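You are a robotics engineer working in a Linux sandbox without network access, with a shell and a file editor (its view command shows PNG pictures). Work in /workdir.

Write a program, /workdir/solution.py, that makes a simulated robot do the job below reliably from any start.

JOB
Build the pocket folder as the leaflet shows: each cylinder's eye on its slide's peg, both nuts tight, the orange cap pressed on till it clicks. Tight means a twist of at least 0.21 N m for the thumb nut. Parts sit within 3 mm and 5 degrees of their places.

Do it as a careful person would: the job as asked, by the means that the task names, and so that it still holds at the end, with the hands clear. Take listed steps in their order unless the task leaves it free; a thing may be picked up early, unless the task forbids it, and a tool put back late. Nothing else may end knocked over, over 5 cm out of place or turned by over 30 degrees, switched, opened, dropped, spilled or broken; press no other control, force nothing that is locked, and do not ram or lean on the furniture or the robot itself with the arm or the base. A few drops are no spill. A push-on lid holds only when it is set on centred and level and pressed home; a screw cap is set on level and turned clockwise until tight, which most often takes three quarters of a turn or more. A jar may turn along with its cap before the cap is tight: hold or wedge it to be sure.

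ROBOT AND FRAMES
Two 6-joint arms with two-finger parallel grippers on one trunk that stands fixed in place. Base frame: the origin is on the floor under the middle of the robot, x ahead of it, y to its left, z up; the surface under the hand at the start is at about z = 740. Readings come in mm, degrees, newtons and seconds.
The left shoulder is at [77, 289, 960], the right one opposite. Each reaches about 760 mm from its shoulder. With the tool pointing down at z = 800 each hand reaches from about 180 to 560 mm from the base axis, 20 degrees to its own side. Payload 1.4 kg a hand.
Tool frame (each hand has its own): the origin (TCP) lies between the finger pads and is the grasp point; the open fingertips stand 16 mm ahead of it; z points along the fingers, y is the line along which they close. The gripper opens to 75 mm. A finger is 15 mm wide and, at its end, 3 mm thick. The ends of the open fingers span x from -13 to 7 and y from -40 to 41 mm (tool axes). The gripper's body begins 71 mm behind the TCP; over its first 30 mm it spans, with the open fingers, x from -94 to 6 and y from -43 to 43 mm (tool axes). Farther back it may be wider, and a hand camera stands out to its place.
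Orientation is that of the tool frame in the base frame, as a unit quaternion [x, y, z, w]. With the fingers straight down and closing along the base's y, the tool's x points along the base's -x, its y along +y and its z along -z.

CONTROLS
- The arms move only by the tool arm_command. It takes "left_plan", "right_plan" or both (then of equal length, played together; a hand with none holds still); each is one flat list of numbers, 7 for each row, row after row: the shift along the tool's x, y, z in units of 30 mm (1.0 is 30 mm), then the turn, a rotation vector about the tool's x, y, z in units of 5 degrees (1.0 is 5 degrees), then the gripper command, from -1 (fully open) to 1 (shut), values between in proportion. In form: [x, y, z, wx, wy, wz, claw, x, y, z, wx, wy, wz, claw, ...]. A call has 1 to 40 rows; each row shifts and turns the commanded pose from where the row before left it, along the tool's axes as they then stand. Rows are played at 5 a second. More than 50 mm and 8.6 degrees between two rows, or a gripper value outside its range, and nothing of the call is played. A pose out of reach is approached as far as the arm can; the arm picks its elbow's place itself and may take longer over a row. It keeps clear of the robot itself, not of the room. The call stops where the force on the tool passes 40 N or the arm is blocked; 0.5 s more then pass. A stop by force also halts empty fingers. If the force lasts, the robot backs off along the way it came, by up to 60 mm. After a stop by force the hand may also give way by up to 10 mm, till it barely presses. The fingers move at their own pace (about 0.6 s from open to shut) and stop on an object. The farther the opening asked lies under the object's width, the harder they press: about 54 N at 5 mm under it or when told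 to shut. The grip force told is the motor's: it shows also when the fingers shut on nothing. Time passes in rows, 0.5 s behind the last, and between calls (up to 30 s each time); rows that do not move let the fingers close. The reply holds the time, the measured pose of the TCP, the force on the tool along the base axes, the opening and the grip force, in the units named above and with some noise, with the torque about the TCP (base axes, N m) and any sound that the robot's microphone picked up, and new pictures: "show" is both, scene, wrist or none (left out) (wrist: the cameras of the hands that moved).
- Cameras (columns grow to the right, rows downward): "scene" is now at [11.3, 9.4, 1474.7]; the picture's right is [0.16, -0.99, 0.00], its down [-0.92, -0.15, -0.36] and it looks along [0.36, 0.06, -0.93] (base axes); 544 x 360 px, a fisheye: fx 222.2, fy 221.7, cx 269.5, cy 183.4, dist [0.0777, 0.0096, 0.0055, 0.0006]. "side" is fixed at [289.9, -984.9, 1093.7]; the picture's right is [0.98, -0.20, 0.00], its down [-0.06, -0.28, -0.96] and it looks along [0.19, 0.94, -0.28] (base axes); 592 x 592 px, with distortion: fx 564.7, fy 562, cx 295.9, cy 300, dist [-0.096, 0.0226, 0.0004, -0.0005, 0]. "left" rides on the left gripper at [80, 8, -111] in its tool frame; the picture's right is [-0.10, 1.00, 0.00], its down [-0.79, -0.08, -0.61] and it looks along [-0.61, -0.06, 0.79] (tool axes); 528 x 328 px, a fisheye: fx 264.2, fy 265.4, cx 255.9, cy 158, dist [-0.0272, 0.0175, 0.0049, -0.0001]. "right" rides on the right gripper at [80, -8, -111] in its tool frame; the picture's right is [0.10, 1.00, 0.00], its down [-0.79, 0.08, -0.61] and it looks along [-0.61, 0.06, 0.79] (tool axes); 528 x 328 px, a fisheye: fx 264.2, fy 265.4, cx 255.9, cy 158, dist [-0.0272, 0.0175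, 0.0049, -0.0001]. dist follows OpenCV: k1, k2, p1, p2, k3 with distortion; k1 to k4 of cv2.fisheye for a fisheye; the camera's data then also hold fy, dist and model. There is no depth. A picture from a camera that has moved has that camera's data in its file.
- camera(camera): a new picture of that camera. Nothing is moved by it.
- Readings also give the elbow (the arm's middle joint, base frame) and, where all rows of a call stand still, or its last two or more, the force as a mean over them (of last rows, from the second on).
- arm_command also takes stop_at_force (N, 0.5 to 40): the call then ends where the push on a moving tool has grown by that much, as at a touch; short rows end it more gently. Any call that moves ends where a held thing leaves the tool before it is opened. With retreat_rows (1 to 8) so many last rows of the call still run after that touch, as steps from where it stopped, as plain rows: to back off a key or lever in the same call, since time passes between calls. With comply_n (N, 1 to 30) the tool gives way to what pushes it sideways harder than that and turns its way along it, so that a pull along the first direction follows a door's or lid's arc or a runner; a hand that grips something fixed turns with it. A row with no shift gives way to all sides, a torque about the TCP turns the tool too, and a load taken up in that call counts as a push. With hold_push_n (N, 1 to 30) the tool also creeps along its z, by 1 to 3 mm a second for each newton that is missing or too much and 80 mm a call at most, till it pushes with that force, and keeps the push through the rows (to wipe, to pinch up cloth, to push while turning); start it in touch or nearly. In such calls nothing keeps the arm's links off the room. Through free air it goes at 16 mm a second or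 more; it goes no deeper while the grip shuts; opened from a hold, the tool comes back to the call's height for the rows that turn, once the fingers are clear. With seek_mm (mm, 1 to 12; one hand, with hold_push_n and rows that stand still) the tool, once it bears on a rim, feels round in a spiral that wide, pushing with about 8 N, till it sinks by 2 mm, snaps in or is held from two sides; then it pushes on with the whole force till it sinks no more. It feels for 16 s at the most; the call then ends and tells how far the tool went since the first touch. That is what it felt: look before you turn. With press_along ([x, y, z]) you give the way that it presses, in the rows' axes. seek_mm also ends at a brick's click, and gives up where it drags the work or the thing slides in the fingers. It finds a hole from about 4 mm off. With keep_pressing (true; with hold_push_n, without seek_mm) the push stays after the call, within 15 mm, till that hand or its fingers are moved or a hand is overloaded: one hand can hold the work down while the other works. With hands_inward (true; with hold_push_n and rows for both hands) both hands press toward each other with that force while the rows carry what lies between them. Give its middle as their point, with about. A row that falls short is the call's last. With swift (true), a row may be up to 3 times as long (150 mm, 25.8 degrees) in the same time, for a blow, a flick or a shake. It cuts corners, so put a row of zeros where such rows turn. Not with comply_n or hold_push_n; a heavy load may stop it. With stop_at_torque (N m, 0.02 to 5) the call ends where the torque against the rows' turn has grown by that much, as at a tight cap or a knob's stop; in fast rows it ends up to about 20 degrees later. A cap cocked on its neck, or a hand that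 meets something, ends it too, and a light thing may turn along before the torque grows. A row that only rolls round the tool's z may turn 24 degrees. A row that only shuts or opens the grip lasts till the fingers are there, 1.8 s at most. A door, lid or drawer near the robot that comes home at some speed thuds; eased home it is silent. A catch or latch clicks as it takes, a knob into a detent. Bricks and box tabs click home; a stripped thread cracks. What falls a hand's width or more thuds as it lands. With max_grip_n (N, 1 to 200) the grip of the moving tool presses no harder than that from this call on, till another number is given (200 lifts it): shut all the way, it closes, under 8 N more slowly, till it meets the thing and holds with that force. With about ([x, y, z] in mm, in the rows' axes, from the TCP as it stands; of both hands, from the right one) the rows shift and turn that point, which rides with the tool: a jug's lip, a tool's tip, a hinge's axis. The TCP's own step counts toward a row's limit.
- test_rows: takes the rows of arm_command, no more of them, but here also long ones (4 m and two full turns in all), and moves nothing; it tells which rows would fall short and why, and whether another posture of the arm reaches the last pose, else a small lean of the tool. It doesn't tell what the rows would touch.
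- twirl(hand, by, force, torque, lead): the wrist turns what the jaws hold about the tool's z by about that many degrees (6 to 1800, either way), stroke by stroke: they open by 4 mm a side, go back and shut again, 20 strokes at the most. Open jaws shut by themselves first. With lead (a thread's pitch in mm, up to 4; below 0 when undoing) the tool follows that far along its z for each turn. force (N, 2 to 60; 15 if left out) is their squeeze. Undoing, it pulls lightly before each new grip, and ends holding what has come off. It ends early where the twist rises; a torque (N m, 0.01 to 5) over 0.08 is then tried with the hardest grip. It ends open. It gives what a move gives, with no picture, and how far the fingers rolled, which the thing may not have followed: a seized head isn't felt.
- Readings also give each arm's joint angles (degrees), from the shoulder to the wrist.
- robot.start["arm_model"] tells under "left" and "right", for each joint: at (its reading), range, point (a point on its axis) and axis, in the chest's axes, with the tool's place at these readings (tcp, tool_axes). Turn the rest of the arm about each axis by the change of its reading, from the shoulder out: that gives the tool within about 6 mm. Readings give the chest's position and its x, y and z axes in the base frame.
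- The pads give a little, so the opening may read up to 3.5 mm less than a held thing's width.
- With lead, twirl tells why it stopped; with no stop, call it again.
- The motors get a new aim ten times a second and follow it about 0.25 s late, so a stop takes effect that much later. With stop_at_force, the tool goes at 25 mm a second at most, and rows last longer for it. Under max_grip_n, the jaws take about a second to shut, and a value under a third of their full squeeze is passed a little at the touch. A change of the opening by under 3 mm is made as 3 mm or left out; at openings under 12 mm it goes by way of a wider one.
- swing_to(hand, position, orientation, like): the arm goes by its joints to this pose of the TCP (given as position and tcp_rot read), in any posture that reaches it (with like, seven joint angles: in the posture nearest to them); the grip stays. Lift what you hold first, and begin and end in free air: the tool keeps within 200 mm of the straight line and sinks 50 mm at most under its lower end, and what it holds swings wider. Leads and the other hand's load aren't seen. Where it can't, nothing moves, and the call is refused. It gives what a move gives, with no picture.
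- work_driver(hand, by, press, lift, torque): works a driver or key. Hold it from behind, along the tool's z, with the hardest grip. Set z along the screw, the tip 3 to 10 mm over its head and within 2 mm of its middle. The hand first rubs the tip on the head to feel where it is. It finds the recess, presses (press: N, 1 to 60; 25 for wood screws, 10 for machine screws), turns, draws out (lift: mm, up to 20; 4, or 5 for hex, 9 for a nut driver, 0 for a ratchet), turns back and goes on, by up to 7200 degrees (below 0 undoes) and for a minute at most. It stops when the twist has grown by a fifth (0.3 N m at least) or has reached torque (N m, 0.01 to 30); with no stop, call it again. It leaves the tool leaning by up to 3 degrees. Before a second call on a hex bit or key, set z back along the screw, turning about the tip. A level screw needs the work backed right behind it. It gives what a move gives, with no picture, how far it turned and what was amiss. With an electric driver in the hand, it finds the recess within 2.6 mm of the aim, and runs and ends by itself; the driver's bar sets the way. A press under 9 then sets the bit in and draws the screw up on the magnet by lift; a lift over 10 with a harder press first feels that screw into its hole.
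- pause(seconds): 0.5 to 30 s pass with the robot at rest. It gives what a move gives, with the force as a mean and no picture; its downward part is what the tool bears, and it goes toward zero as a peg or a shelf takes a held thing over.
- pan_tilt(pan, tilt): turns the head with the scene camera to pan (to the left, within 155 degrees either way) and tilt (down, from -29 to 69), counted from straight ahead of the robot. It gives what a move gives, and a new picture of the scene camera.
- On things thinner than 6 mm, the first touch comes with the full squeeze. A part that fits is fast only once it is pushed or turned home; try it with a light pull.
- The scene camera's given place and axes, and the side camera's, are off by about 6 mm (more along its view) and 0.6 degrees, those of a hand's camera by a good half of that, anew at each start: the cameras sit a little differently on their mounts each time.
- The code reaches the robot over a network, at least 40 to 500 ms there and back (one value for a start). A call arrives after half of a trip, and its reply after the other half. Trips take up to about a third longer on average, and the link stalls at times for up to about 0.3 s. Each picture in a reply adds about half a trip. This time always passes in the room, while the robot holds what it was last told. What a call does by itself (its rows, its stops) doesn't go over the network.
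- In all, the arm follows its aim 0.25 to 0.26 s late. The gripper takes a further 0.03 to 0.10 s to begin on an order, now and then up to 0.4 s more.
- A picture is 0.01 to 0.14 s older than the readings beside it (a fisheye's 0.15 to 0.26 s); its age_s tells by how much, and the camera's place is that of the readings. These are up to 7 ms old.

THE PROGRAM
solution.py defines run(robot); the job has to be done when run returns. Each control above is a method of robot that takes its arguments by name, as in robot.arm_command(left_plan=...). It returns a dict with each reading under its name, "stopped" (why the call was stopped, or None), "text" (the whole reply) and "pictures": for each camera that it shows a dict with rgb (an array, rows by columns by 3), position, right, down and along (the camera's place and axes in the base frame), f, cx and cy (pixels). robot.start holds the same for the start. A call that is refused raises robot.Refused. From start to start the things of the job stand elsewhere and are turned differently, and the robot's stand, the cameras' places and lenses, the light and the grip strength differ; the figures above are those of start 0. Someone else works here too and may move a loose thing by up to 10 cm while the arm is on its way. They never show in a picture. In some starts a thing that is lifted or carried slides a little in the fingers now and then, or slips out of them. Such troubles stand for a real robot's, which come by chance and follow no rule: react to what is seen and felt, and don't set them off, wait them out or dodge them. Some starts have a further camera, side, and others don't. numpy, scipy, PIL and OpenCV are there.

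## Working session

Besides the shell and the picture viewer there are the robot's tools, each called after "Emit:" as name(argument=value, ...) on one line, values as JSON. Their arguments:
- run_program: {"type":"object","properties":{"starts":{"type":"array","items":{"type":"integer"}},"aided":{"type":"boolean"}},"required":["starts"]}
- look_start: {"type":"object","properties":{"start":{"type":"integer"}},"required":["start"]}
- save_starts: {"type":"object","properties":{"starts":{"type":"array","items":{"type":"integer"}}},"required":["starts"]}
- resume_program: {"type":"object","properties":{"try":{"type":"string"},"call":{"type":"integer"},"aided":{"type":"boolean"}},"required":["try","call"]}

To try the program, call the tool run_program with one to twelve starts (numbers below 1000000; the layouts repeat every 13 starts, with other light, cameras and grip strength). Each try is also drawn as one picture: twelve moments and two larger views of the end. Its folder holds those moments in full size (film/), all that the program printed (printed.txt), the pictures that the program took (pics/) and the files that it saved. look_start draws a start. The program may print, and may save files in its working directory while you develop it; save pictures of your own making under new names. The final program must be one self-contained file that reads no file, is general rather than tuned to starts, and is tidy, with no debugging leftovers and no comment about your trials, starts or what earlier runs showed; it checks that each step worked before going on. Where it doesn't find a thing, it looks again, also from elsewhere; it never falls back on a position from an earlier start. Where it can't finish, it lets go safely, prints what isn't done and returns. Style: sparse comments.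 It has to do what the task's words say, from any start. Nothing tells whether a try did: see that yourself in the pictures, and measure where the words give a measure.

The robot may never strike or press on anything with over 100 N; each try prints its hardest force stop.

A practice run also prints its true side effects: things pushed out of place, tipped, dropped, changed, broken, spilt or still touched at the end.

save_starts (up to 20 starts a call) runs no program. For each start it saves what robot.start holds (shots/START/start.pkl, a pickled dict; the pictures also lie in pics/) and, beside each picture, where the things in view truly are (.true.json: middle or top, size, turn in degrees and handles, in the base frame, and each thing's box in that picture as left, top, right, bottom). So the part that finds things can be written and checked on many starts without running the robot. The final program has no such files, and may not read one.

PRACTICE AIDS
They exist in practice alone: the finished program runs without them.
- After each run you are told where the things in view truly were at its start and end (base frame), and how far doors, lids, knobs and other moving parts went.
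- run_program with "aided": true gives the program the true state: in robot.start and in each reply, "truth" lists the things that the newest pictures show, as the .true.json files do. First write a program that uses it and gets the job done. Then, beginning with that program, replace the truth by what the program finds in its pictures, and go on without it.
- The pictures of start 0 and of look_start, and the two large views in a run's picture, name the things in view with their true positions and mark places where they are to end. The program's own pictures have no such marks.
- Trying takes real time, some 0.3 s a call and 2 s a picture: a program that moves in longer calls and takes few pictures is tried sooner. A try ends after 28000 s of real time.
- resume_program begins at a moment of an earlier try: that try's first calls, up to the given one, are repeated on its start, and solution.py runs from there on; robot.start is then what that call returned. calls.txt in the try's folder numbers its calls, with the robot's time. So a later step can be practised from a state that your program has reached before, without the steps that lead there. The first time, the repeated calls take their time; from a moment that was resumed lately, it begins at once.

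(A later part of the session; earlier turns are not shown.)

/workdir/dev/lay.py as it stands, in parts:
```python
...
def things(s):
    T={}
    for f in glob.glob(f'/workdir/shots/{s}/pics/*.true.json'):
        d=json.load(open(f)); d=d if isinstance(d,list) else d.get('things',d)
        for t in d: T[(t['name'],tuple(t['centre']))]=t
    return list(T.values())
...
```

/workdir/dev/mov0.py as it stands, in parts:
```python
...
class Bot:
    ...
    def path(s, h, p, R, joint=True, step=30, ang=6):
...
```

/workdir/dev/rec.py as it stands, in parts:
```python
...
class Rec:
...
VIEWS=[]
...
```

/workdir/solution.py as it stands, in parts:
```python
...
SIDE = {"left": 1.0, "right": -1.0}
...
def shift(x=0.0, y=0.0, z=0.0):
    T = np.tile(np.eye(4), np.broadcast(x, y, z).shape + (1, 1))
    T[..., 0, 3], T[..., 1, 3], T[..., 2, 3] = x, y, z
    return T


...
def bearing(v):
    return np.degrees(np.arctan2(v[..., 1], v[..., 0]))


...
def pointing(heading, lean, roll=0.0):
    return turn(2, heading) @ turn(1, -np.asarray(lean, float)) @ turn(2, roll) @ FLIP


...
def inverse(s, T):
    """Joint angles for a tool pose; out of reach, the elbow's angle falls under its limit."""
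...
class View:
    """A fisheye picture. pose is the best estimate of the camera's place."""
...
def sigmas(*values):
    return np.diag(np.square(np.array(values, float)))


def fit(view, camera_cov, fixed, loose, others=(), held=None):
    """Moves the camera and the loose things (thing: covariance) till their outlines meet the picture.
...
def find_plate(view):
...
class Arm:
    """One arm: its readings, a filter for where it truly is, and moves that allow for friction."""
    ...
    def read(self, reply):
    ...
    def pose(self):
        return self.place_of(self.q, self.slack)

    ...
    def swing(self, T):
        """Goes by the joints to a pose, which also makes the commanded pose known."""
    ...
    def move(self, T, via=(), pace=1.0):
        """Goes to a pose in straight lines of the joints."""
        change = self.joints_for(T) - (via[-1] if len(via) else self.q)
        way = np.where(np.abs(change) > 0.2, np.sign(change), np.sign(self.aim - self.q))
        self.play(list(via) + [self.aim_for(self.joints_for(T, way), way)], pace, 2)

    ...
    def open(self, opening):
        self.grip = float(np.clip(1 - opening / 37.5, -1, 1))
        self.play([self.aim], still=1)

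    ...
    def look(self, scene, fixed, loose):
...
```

```bash
cd /workdir && cat dev/rec.py dev/e5.py dev/lib.py dev/sv.py dev/lay.py
```

```text
import pickle, time
np.set_printoptions(precision=2, suppress=True, linewidth=180)
class Rec:
    def __init__(s, robot): s.r=robot; s.start=robot.start; s.Refused=robot.Refused; s.log=[('start',{},robot.start)]
    def __getattr__(s, n):
        if n.startswith('__'): raise AttributeError(n)
        def f(**k):
            r=getattr(s.r,n)(**k); s.log.append((n,k,r)); return r
        return f
KIND={'pocket template':'template','long folding slide':'long slide','short folding slide':'short slide','air cylinder':'cylinder','bridge bar':'bar','spacer sleeve':'sleeve','thumb nut':'nut','size coding cap':'cap'}
VIEWS=[]
_look=Arm.look
def _logged(s,scene,fixed,loose):
    before={t:t.pose for t in loose}; hold=s.hold if s.held else None
    v=_look(s,scene,fixed,loose)
    VIEWS.append(dict(i=len(s.robot.log)-1,h=s.name,pose=v.pose,guess=v.guess,free=np.packbits(v.free),things=[(t.kind,t.pose,v.support.get(t)) for t in dict.fromkeys(list(scene)+list(loose))]))
    print(' look',len(VIEWS)-1,s.name[0],'cam',untwist(inv(v.guess)@v.pose),*[f'{t.kind}:{a:.2f}/{b:.0f}' for t,(a,b) in v.support.items() if b>0],
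          *[untwist(inv(hold)@s.hold) if t is s.held else untwist(inv(b)@t.pose)[[0,1,5]] for t,b in before.items()][:1])
    return v
Arm.look=_logged
def err(A,B): return np.r_[A[:3,3]-B[:3,3],untwist(A@inv(B))[3:]]
def truth(r,kind): return [(t['centre'],t['yaw'],t['tilt']) for t in r.get('truth',[]) if KIND.get(t['name'])==kind]
def park(a): a.swing(shift(300,500*a.side,950)@pointing(40*a.side,0))
def setup(R,which):
    arms=[Arm(R,h) for h in SIDE]
    for a in arms: park(a)
    r=R.pan_tilt(pan=0,tilt=58); head=View(r['pictures']['scene']); plate=find_plate(head)
    parts=[Thing(KIND[t['name']],planar(*t['centre'][:2],TABLE,t['yaw'])) for t in r['truth'] if t['name'] in KIND]
    a=arms[which]; s=a.side; c=plate.pose[:3,3]
    for dx,dy,z,hd,ln in [(-190,120,900,-20,0),(-120,130,860,-70,10),(-100,60,850,20,20),(-60,150,850,-50,35)]:
        a.move(shift(c[0]+dx,c[1]+s*dy,z)@pointing(s*hd,ln)); a.look([plate],[plate],{})
    return a,plate,parts
def take(a,plate,parts,part,seat,maxlean=90):
    G,W,C=grasps(part.kind); scene=[plate]+[p for p in parts if p is not part]
    seats=seat@turn(2,np.arange(0,360,10)) if part.kind in('sleeve','nut','cap') else seat[None]
    cost=C+reach_cost(a,part.pose@G)+reach_cost(a,seats[:,None]@G)
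    c,(k,i)=cheapest(cost,lambda k,i:room_cost(a,part.pose@G[i],W[i]+14,scene,3)+room_cost(a,seats[k]@G[i],W[i]+8,scene,1))
    g=G[i]; seat=seats[k]; print('grasp',c,tilt(g@FLIP),a.joints_for(part.pose@g),a.joints_for(seat@g))
    a.grip=1-(W[i]+14)/37.5
    T=shift(z=35)@part.pose@g; a.move(T,route(a,T,scene+[part]))
    a.look(scene,[plate],{part:sigmas(8,8,.05,.05,.05,8 if len(seats)==1 else .01)})
    a.arrive(shift(z=20)@part.pose@g); print('hover',err(a.pose,part.pose@g))
    a.glide(shift(z=1)@part.pose@g); print('down',err(a.pose,part.pose@g))
    a.look(scene,[plate],{part:sigmas(2,2,.05,.05,.05,2 if len(seats)==1 else .01)}); print('down',err(a.pose,part.pose@g))
    a.shut(); print('shut',a.opening,a.reply[a.name+'_finger_force'],err(a.pose,part.pose@g))
    a.look(scene,[plate],{part:sigmas(2,2,.05,.05,.05,2 if len(seats)==1 else .01)}); print('shut',err(a.pose,part.pose@g))
    a.held=part; a.hold=inv(a.pose)@part.pose
    a.glide(shift(z=35)@a.pose)
    a.look(scene,[plate],{part:sigmas(1,1,1,1,1,1)})
    return seat,scene
def seek(a,push,mm):
    down=a.pose[:3,:3].T@-UP
    r=a.call('arm_command',**{a.name+'_plan':[0,0,0,0,0,0,a.grip]*3},hold_push_n=push,seek_mm=mm,press_along=down.tolist())
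    print('SEEK',r['clock'],r['stopped'],[l for l in r['text'].split('\n') if not l.startswith(('left_','right_','chest','head'))])
def run(robot):
    R=Rec(robot)
    try:
        a,plate,parts=setup(R,1)
        part=min([p for p in parts if p.kind=='sleeve'],key=lambda p:p.pose[0,3])
        seat,scene=take(a,plate,parts,part,plate.pose@shift(*STUDS[1]))
        H=44; hs=sigmas(1,1,1,1,1,1)
        T=shift(z=H+15)@seat@inv(a.hold); a.move(T,route(a,T,scene)); a.look(scene,[plate],{part:hs})
        for n,(dx,dy) in enumerate([(0,0),(1.5,0),(0,2),(-2,-1),(0,0),(3,0)]):
            for k in range(3):
                a.arrive(shift(dx,dy,H+3)@seat@inv(a.hold))
                if k==0: a.look(scene,[plate],{part:hs})
                print('hover',err(a.pose@a.hold,seat))
            if n in (0,4):
                for k in range(5):
                    a.play([a.aim+a.joints_for(shift(z=-2.5)@a.pose,a.slack)-a.q]); print('step',err(a.pose@a.hold,seat),a.reply['right_contact_force'])
            else:
                print(a.reply['clock']); seek(a,8,4); print('after',err(a.pose@a.hold,seat),a.reply['right_contact_force'])
            a.look(scene,[plate],{part:hs}); print('seen',err(a.pose@a.hold,seat),truth(R.log[-1][2],'sleeve'))
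            if n not in (0,4): a.aim=a.q
            a.glide(shift(z=H+25-(a.pose@a.hold)[2,3]+DECK)@a.pose)
            if n not in (0,4): a.swing(shift(z=H+30)@seat@inv(a.hold))
    finally:
        pickle.dump((R.log,VIEWS),open('log.pkl','wb'))
import glob,os,pickle,sys,time
os.environ['OMP_NUM_THREADS']='1'
exec(''.join(open(f).read() for f in sorted(glob.glob('/workdir/src/[a-y]_*.py'))))
np.set_printoptions(precision=2,suppress=True,linewidth=180)
KIND={'pocket template':'template','long folding slide':'long slide','short folding slide':'short slide','air cylinder':'cylinder','bridge bar':'bar','spacer sleeve':'sleeve','thumb nut':'nut','size coding cap':'cap'}
def draw(view,things,sc=2,flip=True,mask=False):
    im=cv2.resize(view.rgb[...,::-1],None,fx=sc,fy=sc,interpolation=cv2.INTER_CUBIC)
    for t in things:
        for u,v in view.outline(t,things)[1]:
            cv2.circle(im,(int(((u+.5)*sc-.5)*16),int(((v+.5)*sc-.5)*16)),10,(255,0,255),-1,cv2.LINE_AA,4)
    if mask:
        m=cv2.resize(view.free.astype(np.uint8),None,fx=sc,fy=sc,interpolation=cv2.INTER_NEAREST)
        im[cv2.morphologyEx(m,cv2.MORPH_GRADIENT,np.ones((2,2)))>0]=(0,255,255)
    return im[::-1,::-1].copy() if flip else im
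def sheet(ims,cols,name='a'):
    H=max(i.shape[0] for i in ims); W=max(i.shape[1] for i in ims)
    M=np.zeros((H*((len(ims)+cols-1)//cols),W*cols,3),np.uint8)
    for k,im in enumerate(ims): M[k//cols*H:k//cols*H+im.shape[0],k%cols*W:k%cols*W+im.shape[1]]=im
    cv2.imwrite(f'/workdir/v/{name}.png',M)
def readT(r,h):
    T=shift(*r[h+'_position']); T[:3,:3]=Rotation.from_quat(r[h+'_tcp_rot']).as_matrix(); return T
from lib import *
def load(run=None):
    d=sorted(glob.glob(f'/workdir/runs/{run or ""}*/log.pkl'))[-1]; return pickle.load(open(d,'rb'))[:2]
def getview(L,V,k):
    d=V[k]; v=View(L[d['i']][2]['pictures'][d['h']]); v.pose=d['pose']; v.free=np.unpackbits(d['free']).reshape(v.free.shape)>0
    return v,[Thing(kind,pose) for kind,pose,_ in d['things']]
if __name__=='__main__':
    run,mode,ks=sys.argv[1],sys.argv[2],list(map(int,sys.argv[3:])); L,V=load(run if run!='-' else None); ims=[]
    for k in ks:
        v,th=getview(L,V,k)
        if 'r' in mode: th=[]
        im=draw(v,th,3.5)[330:930,630:1230] if 'z' in mode else draw(v,th,1.8 if len(ks)<=4 else 1.2)
        im=im.copy(); cv2.putText(im,str(k),(5,20),0,.7,(0,255,255),2); ims.append(im)
    sheet(ims,3 if 'z' in mode or len(ks)>4 else 2)
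import json,glob,numpy as np,pickle,sys
def things(s):
    T={}
    for f in glob.glob(f'/workdir/shots/{s}/pics/*.true.json'):
        d=json.load(open(f)); d=d if isinstance(d,list) else d.get('things',d)
        for t in d: T[(t['name'],tuple(t['centre']))]=t
    return list(T.values())
if __name__=='__main__':
  for s in range(26):
    T=things(s); o=[]; lf=None
    for t in T:
        x,y,z=t['centre']; r=np.hypot(x-60,abs(y)-300)
        if t['name']=='leaflet': lf=(t['centre'],t['yaw'],t['size'])
        elif r>660: o.append(f"{t['name'].split()[-1][:3]}{t['name'][0]} {r:.0f} ({x:.0f},{y:.0f}) rel{(t['yaw']-np.degrees(np.arctan2(y-300*np.sign(y),x-60))+180)%360-180:.0f}")
    print(s,len(T),lf,'|',' | '.join(o))
```

View /workdir/start0/pics/000_scene.png

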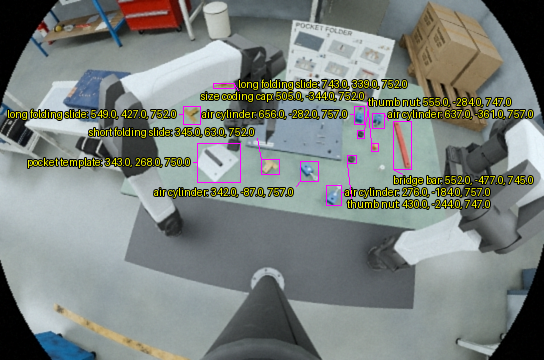

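View /workdir/start0/pics/000_side.png

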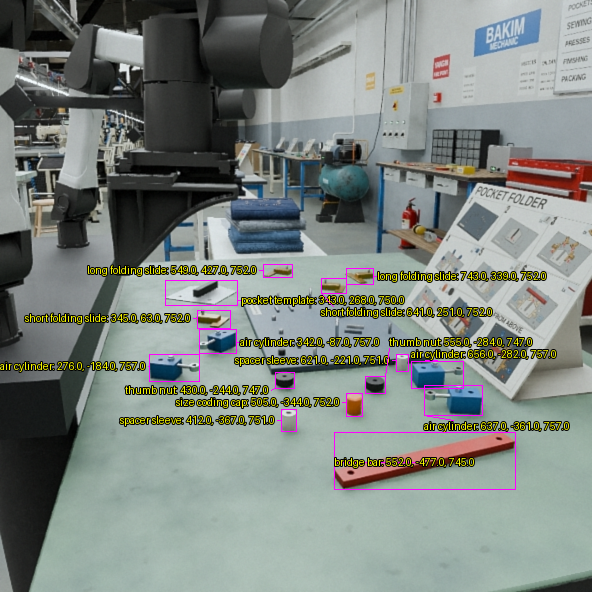

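```bash
cd /workdir && python3 - <<'E'
import sys; sys.path.insert(0,'dev')
from lay import *
for t in things(0): print(t)
E
cat runs/012_start8/printed.txt | head -30; ls runs/012_start8 runs/012_start8/film; tail -5 runs/012_start8/calls.txt
```

```text
{'name': 'pocket template', 'centre': [343.0, 268.0, 750.0], 'size': [124.0, 138.0, 21.0], 'yaw': -33.0, 'tilt': 0, 'foot_top_z': [740.0, 761.0], 'box': [310, -12, 429, 109]}
{'name': 'long folding slide', 'centre': [743.0, 339.0, 752.0], 'size': [54.0, 96.0, 25.0], 'yaw': 6.0, 'tilt': 0, 'foot_top_z': [740.0, 765.0]}
{'name': 'air cylinder', 'centre': [342.0, -87.0, 757.0], 'size': [73.0, 30.0, 34.0], 'yaw': 45.0, 'tilt': 0, 'foot_top_z': [740.0, 774.0], 'box': [103, 55, 158, 103]}
{'name': 'long folding slide', 'centre': [549.0, 427.0, 752.0], 'size': [54.0, 96.0, 25.0], 'yaw': -39.0, 'tilt': 0, 'foot_top_z': [740.0, 765.0], 'box': [417, 143, 447, 178]}
{'name': 'air cylinder', 'centre': [276.0, -184.0, 757.0], 'size': [73.0, 30.0, 34.0], 'yaw': 155.0, 'tilt': 0, 'foot_top_z': [740.0, 774.0], 'box': [47, 17, 86, 76]}
{'name': 'short folding slide', 'centre': [641.0, 251.0, 752.0], 'size': [54.0, 54.0, 25.0], 'yaw': 156.0, 'tilt': 0, 'foot_top_z': [740.0, 765.0]}
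{'name': 'air cylinder', 'centre': [656.0, -282.0, 757.0], 'size': [73.0, 30.0, 34.0], 'yaw': 174.0, 'tilt': 0, 'foot_top_z': [740.0, 774.0], 'box': [95, 196, 116, 219]}
{'name': 'short folding slide', 'centre': [345.0, 63.0, 752.0], 'size': [54.0, 54.0, 25.0], 'yaw': 153.0, 'tilt': 0, 'foot_top_z': [740.0, 765.0], 'box': [207, 42, 249, 86]}
{'name': 'air cylinder', 'centre': [637.0, -361.0, 757.0], 'size': [73.0, 30.0, 34.0], 'yaw': -17.0, 'tilt': 0, 'foot_top_z': [740.0, 774.0], 'box': [73, 196, 92, 220]}
{'name': 'bridge bar', 'centre': [552.0, -477.0, 745.0], 'size': [224.0, 24.0, 10.0], 'yaw': 8.0, 'tilt': 0, 'foot_top_z': [740.0, 750.0], 'box': [9, 140, 66, 209]}
{'name': 'spacer sleeve', 'centre': [621.0, -221.0, 751.0], 'size': [18.0, 18.0, 22.0], 'yaw': 31.0, 'tilt': 0, 'foot_top_z': [740.0, 761.0], 'box': [118, 196, 127, 208]}
{'name': 'spacer sleeve', 'centre': [412.0, -367.0, 751.0], 'size': [18.0, 18.0, 22.0], 'yaw': 113.0, 'tilt': 0, 'foot_top_z': [740.0, 761.0], 'box': [28, 124, 40, 138]}
{'name': 'thumb nut', 'centre': [430.0, -244.0, 747.0], 'size': [28.0, 28.0, 15.0], 'yaw': -54.0, 'tilt': 0, 'foot_top_z': [740.0, 755.0], 'box': [70, 124, 85, 141]}
{'name': 'thumb nut', 'centre': [555.0, -284.0, 747.0], 'size': [28.0, 28.0, 15.0], 'yaw': 123.0, 'tilt': 0, 'foot_top_z': [740.0, 755.0], 'box': [83, 175, 96, 188]}
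{'name': 'size coding cap', 'centre': [505.0, -344.0, 752.0], 'size': [20.0, 20.0, 24.0], 'yaw': -51.0, 'tilt': 0, 'foot_top_z': [740.0, 764.0], 'box': [54, 158, 67, 172]}
std [ 2.25 -3.27  9.18  0.33 -0.71  0.3 ] [0.68 0.3  1.39 0.1  0.22 0.16]
   push [ 1.01  0.12 -1.8  -0.08 -0.38 -0.15] [0.69 0.2  1.07 0.11 0.15 0.11]
fast [ 1.65 -2.8   8.52  0.27 -0.48  0.33] [1.34 0.4  2.19 0.16 0.31 0.11]
   push [ 1.57 -0.05 -1.51 -0.08 -0.5  -0.13] [1.18 0.29 1.17 0.13 0.24 0.07]
mid [ 1.94 -2.71  9.24  0.29 -0.57  0.29] [0.77 0.49 1.67 0.13 0.18 0.11]
slow [ 1.8  -2.32 10.21  0.31 -0.76  0.33] [0.71 0.38 1.68 0.07 0.16 0.12]
back [ 1.46 -2.21 11.38  0.24 -0.83  0.46] [0.76 0.44 1.15 0.1  0.14 0.09]
ring [ 0.93 -2.45 10.41  0.17 -0.78  0.56] [1.18 0.56 1.5  0.09 0.28 0.1 ]
std [ 1.17 -3.4  12.34  0.15 -1.12  0.43] [0.75 0.44 2.5  0.13 0.2  0.14]
   push [ 1.46 -0.21 -0.96 -0.08 -0.41 -0.1 ] [0.4  0.24 0.87 0.09 0.08 0.06]
fast [ 1.19 -3.   12.86  0.08 -1.06  0.34] [1.28 0.39 3.98 0.12 0.34 0.04]
   push [ 1.   -0.26 -1.22 -0.06 -0.3  -0.1 ] [1.04 0.26 1.88 0.06 0.24 0.04]
mid [ 0.76 -2.65 12.89  0.22 -0.98  0.37] [1.   0.71 3.76 0.13 0.33 0.11]
slow [ 2.49 -2.74 16.99  0.03 -1.29  0.4 ] [0.77 0.56 2.07 0.13 0.28 0.14]
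back [ 1.4  -3.01 14.7   0.11 -1.04  0.34] [1.43 0.69 4.37 0.1  0.43 0.04]
ring [ 1.4  -2.51 16.09  0.11 -1.07  0.43] [1.5  0.63 4.52 0.15 0.49 0.1 ]
runs/012_start8:
calls.txt
film
film.png
pics
printed.txt
solution.py

runs/012_start8/film:
00_0s.png
01_17s.png
02_34s.png
03_56s.png
04_74s.png
05_94s.png
06_114s.png
07_136s.png
08_163s.png
09_205s.png
10_243s.png
11_283s.png
143 270.1 s arm_command
144 273.4 s arm_command
145 276.6 s arm_command
146 279.9 s arm_command
147 283.2 s arm_command
```

```bash
cd /workdir && cat > dev/e7.py <<'E'
def polar(a,azimuth,r,z,lean,roll=0):
    h=a.side*azimuth
    return shift(60+r*np.cos(np.radians(h)),300*a.side+r*np.sin(np.radians(h)),z)@pointing(h,lean,a.side*roll)
SURVEY=[(-30,400,900,0,0),(-45,430,880,10,40),(-12,450,880,10,-35),(-45,220,950,-5,0),(25,220,950,-5,0),(0,430,890,5,0),(30,430,890,5,0)]
def run(robot):
    R=Rec(robot)
    try:
        arms=[Arm(R,h) for h in SIDE]
        for a in arms: a.swing(shift(300,500*a.side,950)@pointing(40*a.side,0))
        r=R.pan_tilt(pan=0,tilt=58); head=View(r['pictures']['scene']); plate=find_plate(head)
        print(fit(head,sigmas(.01,.01,.01,.5,.5,.5),[],{plate:sigmas(6,6,.01,.01,.01,2)})[1].values(), plate.pose[:3,3],bearing(plate.pose[:3,0]))
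        for a in arms:
            for p in SURVEY:
                a.move(polar(a,*p)); a.look([plate],[plate],{})
            a.move(shift(300,500*a.side,950)@pointing(40*a.side,0))
    finally:
        pickle.dump((R.log,VIEWS),open('log.pkl','wb'))
E
cat > dev/mk.sh <<'E'
#!/bin/sh
cd /workdir && cat src/[a-y]_*.py dev/rec.py "$@" > solution.py && python3 -c "import ast;ast.parse(open('solution.py').read())"
E
chmod +x dev/mk.sh; dev/mk.sh dev/e7.py; cd dev; python3 - <<'E'
from lib import *
exec(open('e7.py').read())
class A: side=1
for p in SURVEY: print(inverse(1,polar(A,*p)))
E
```

```text
[30.  40.8 67.4 71.8 90.  -0. ]
[41.27 36.05 79.36 54.61 89.35 36.33]
[ 15.16  41.43  70.31  58.27  90.55 -31.88]
[ 45.     3.35 109.08  72.57  90.    -0.  ]
[-25.     3.35 109.08  72.57  90.    -0.  ]
[-0.   43.38 64.62 67.   90.    0.  ]
[-30.    43.38  64.62  67.    90.     0.  ]
```

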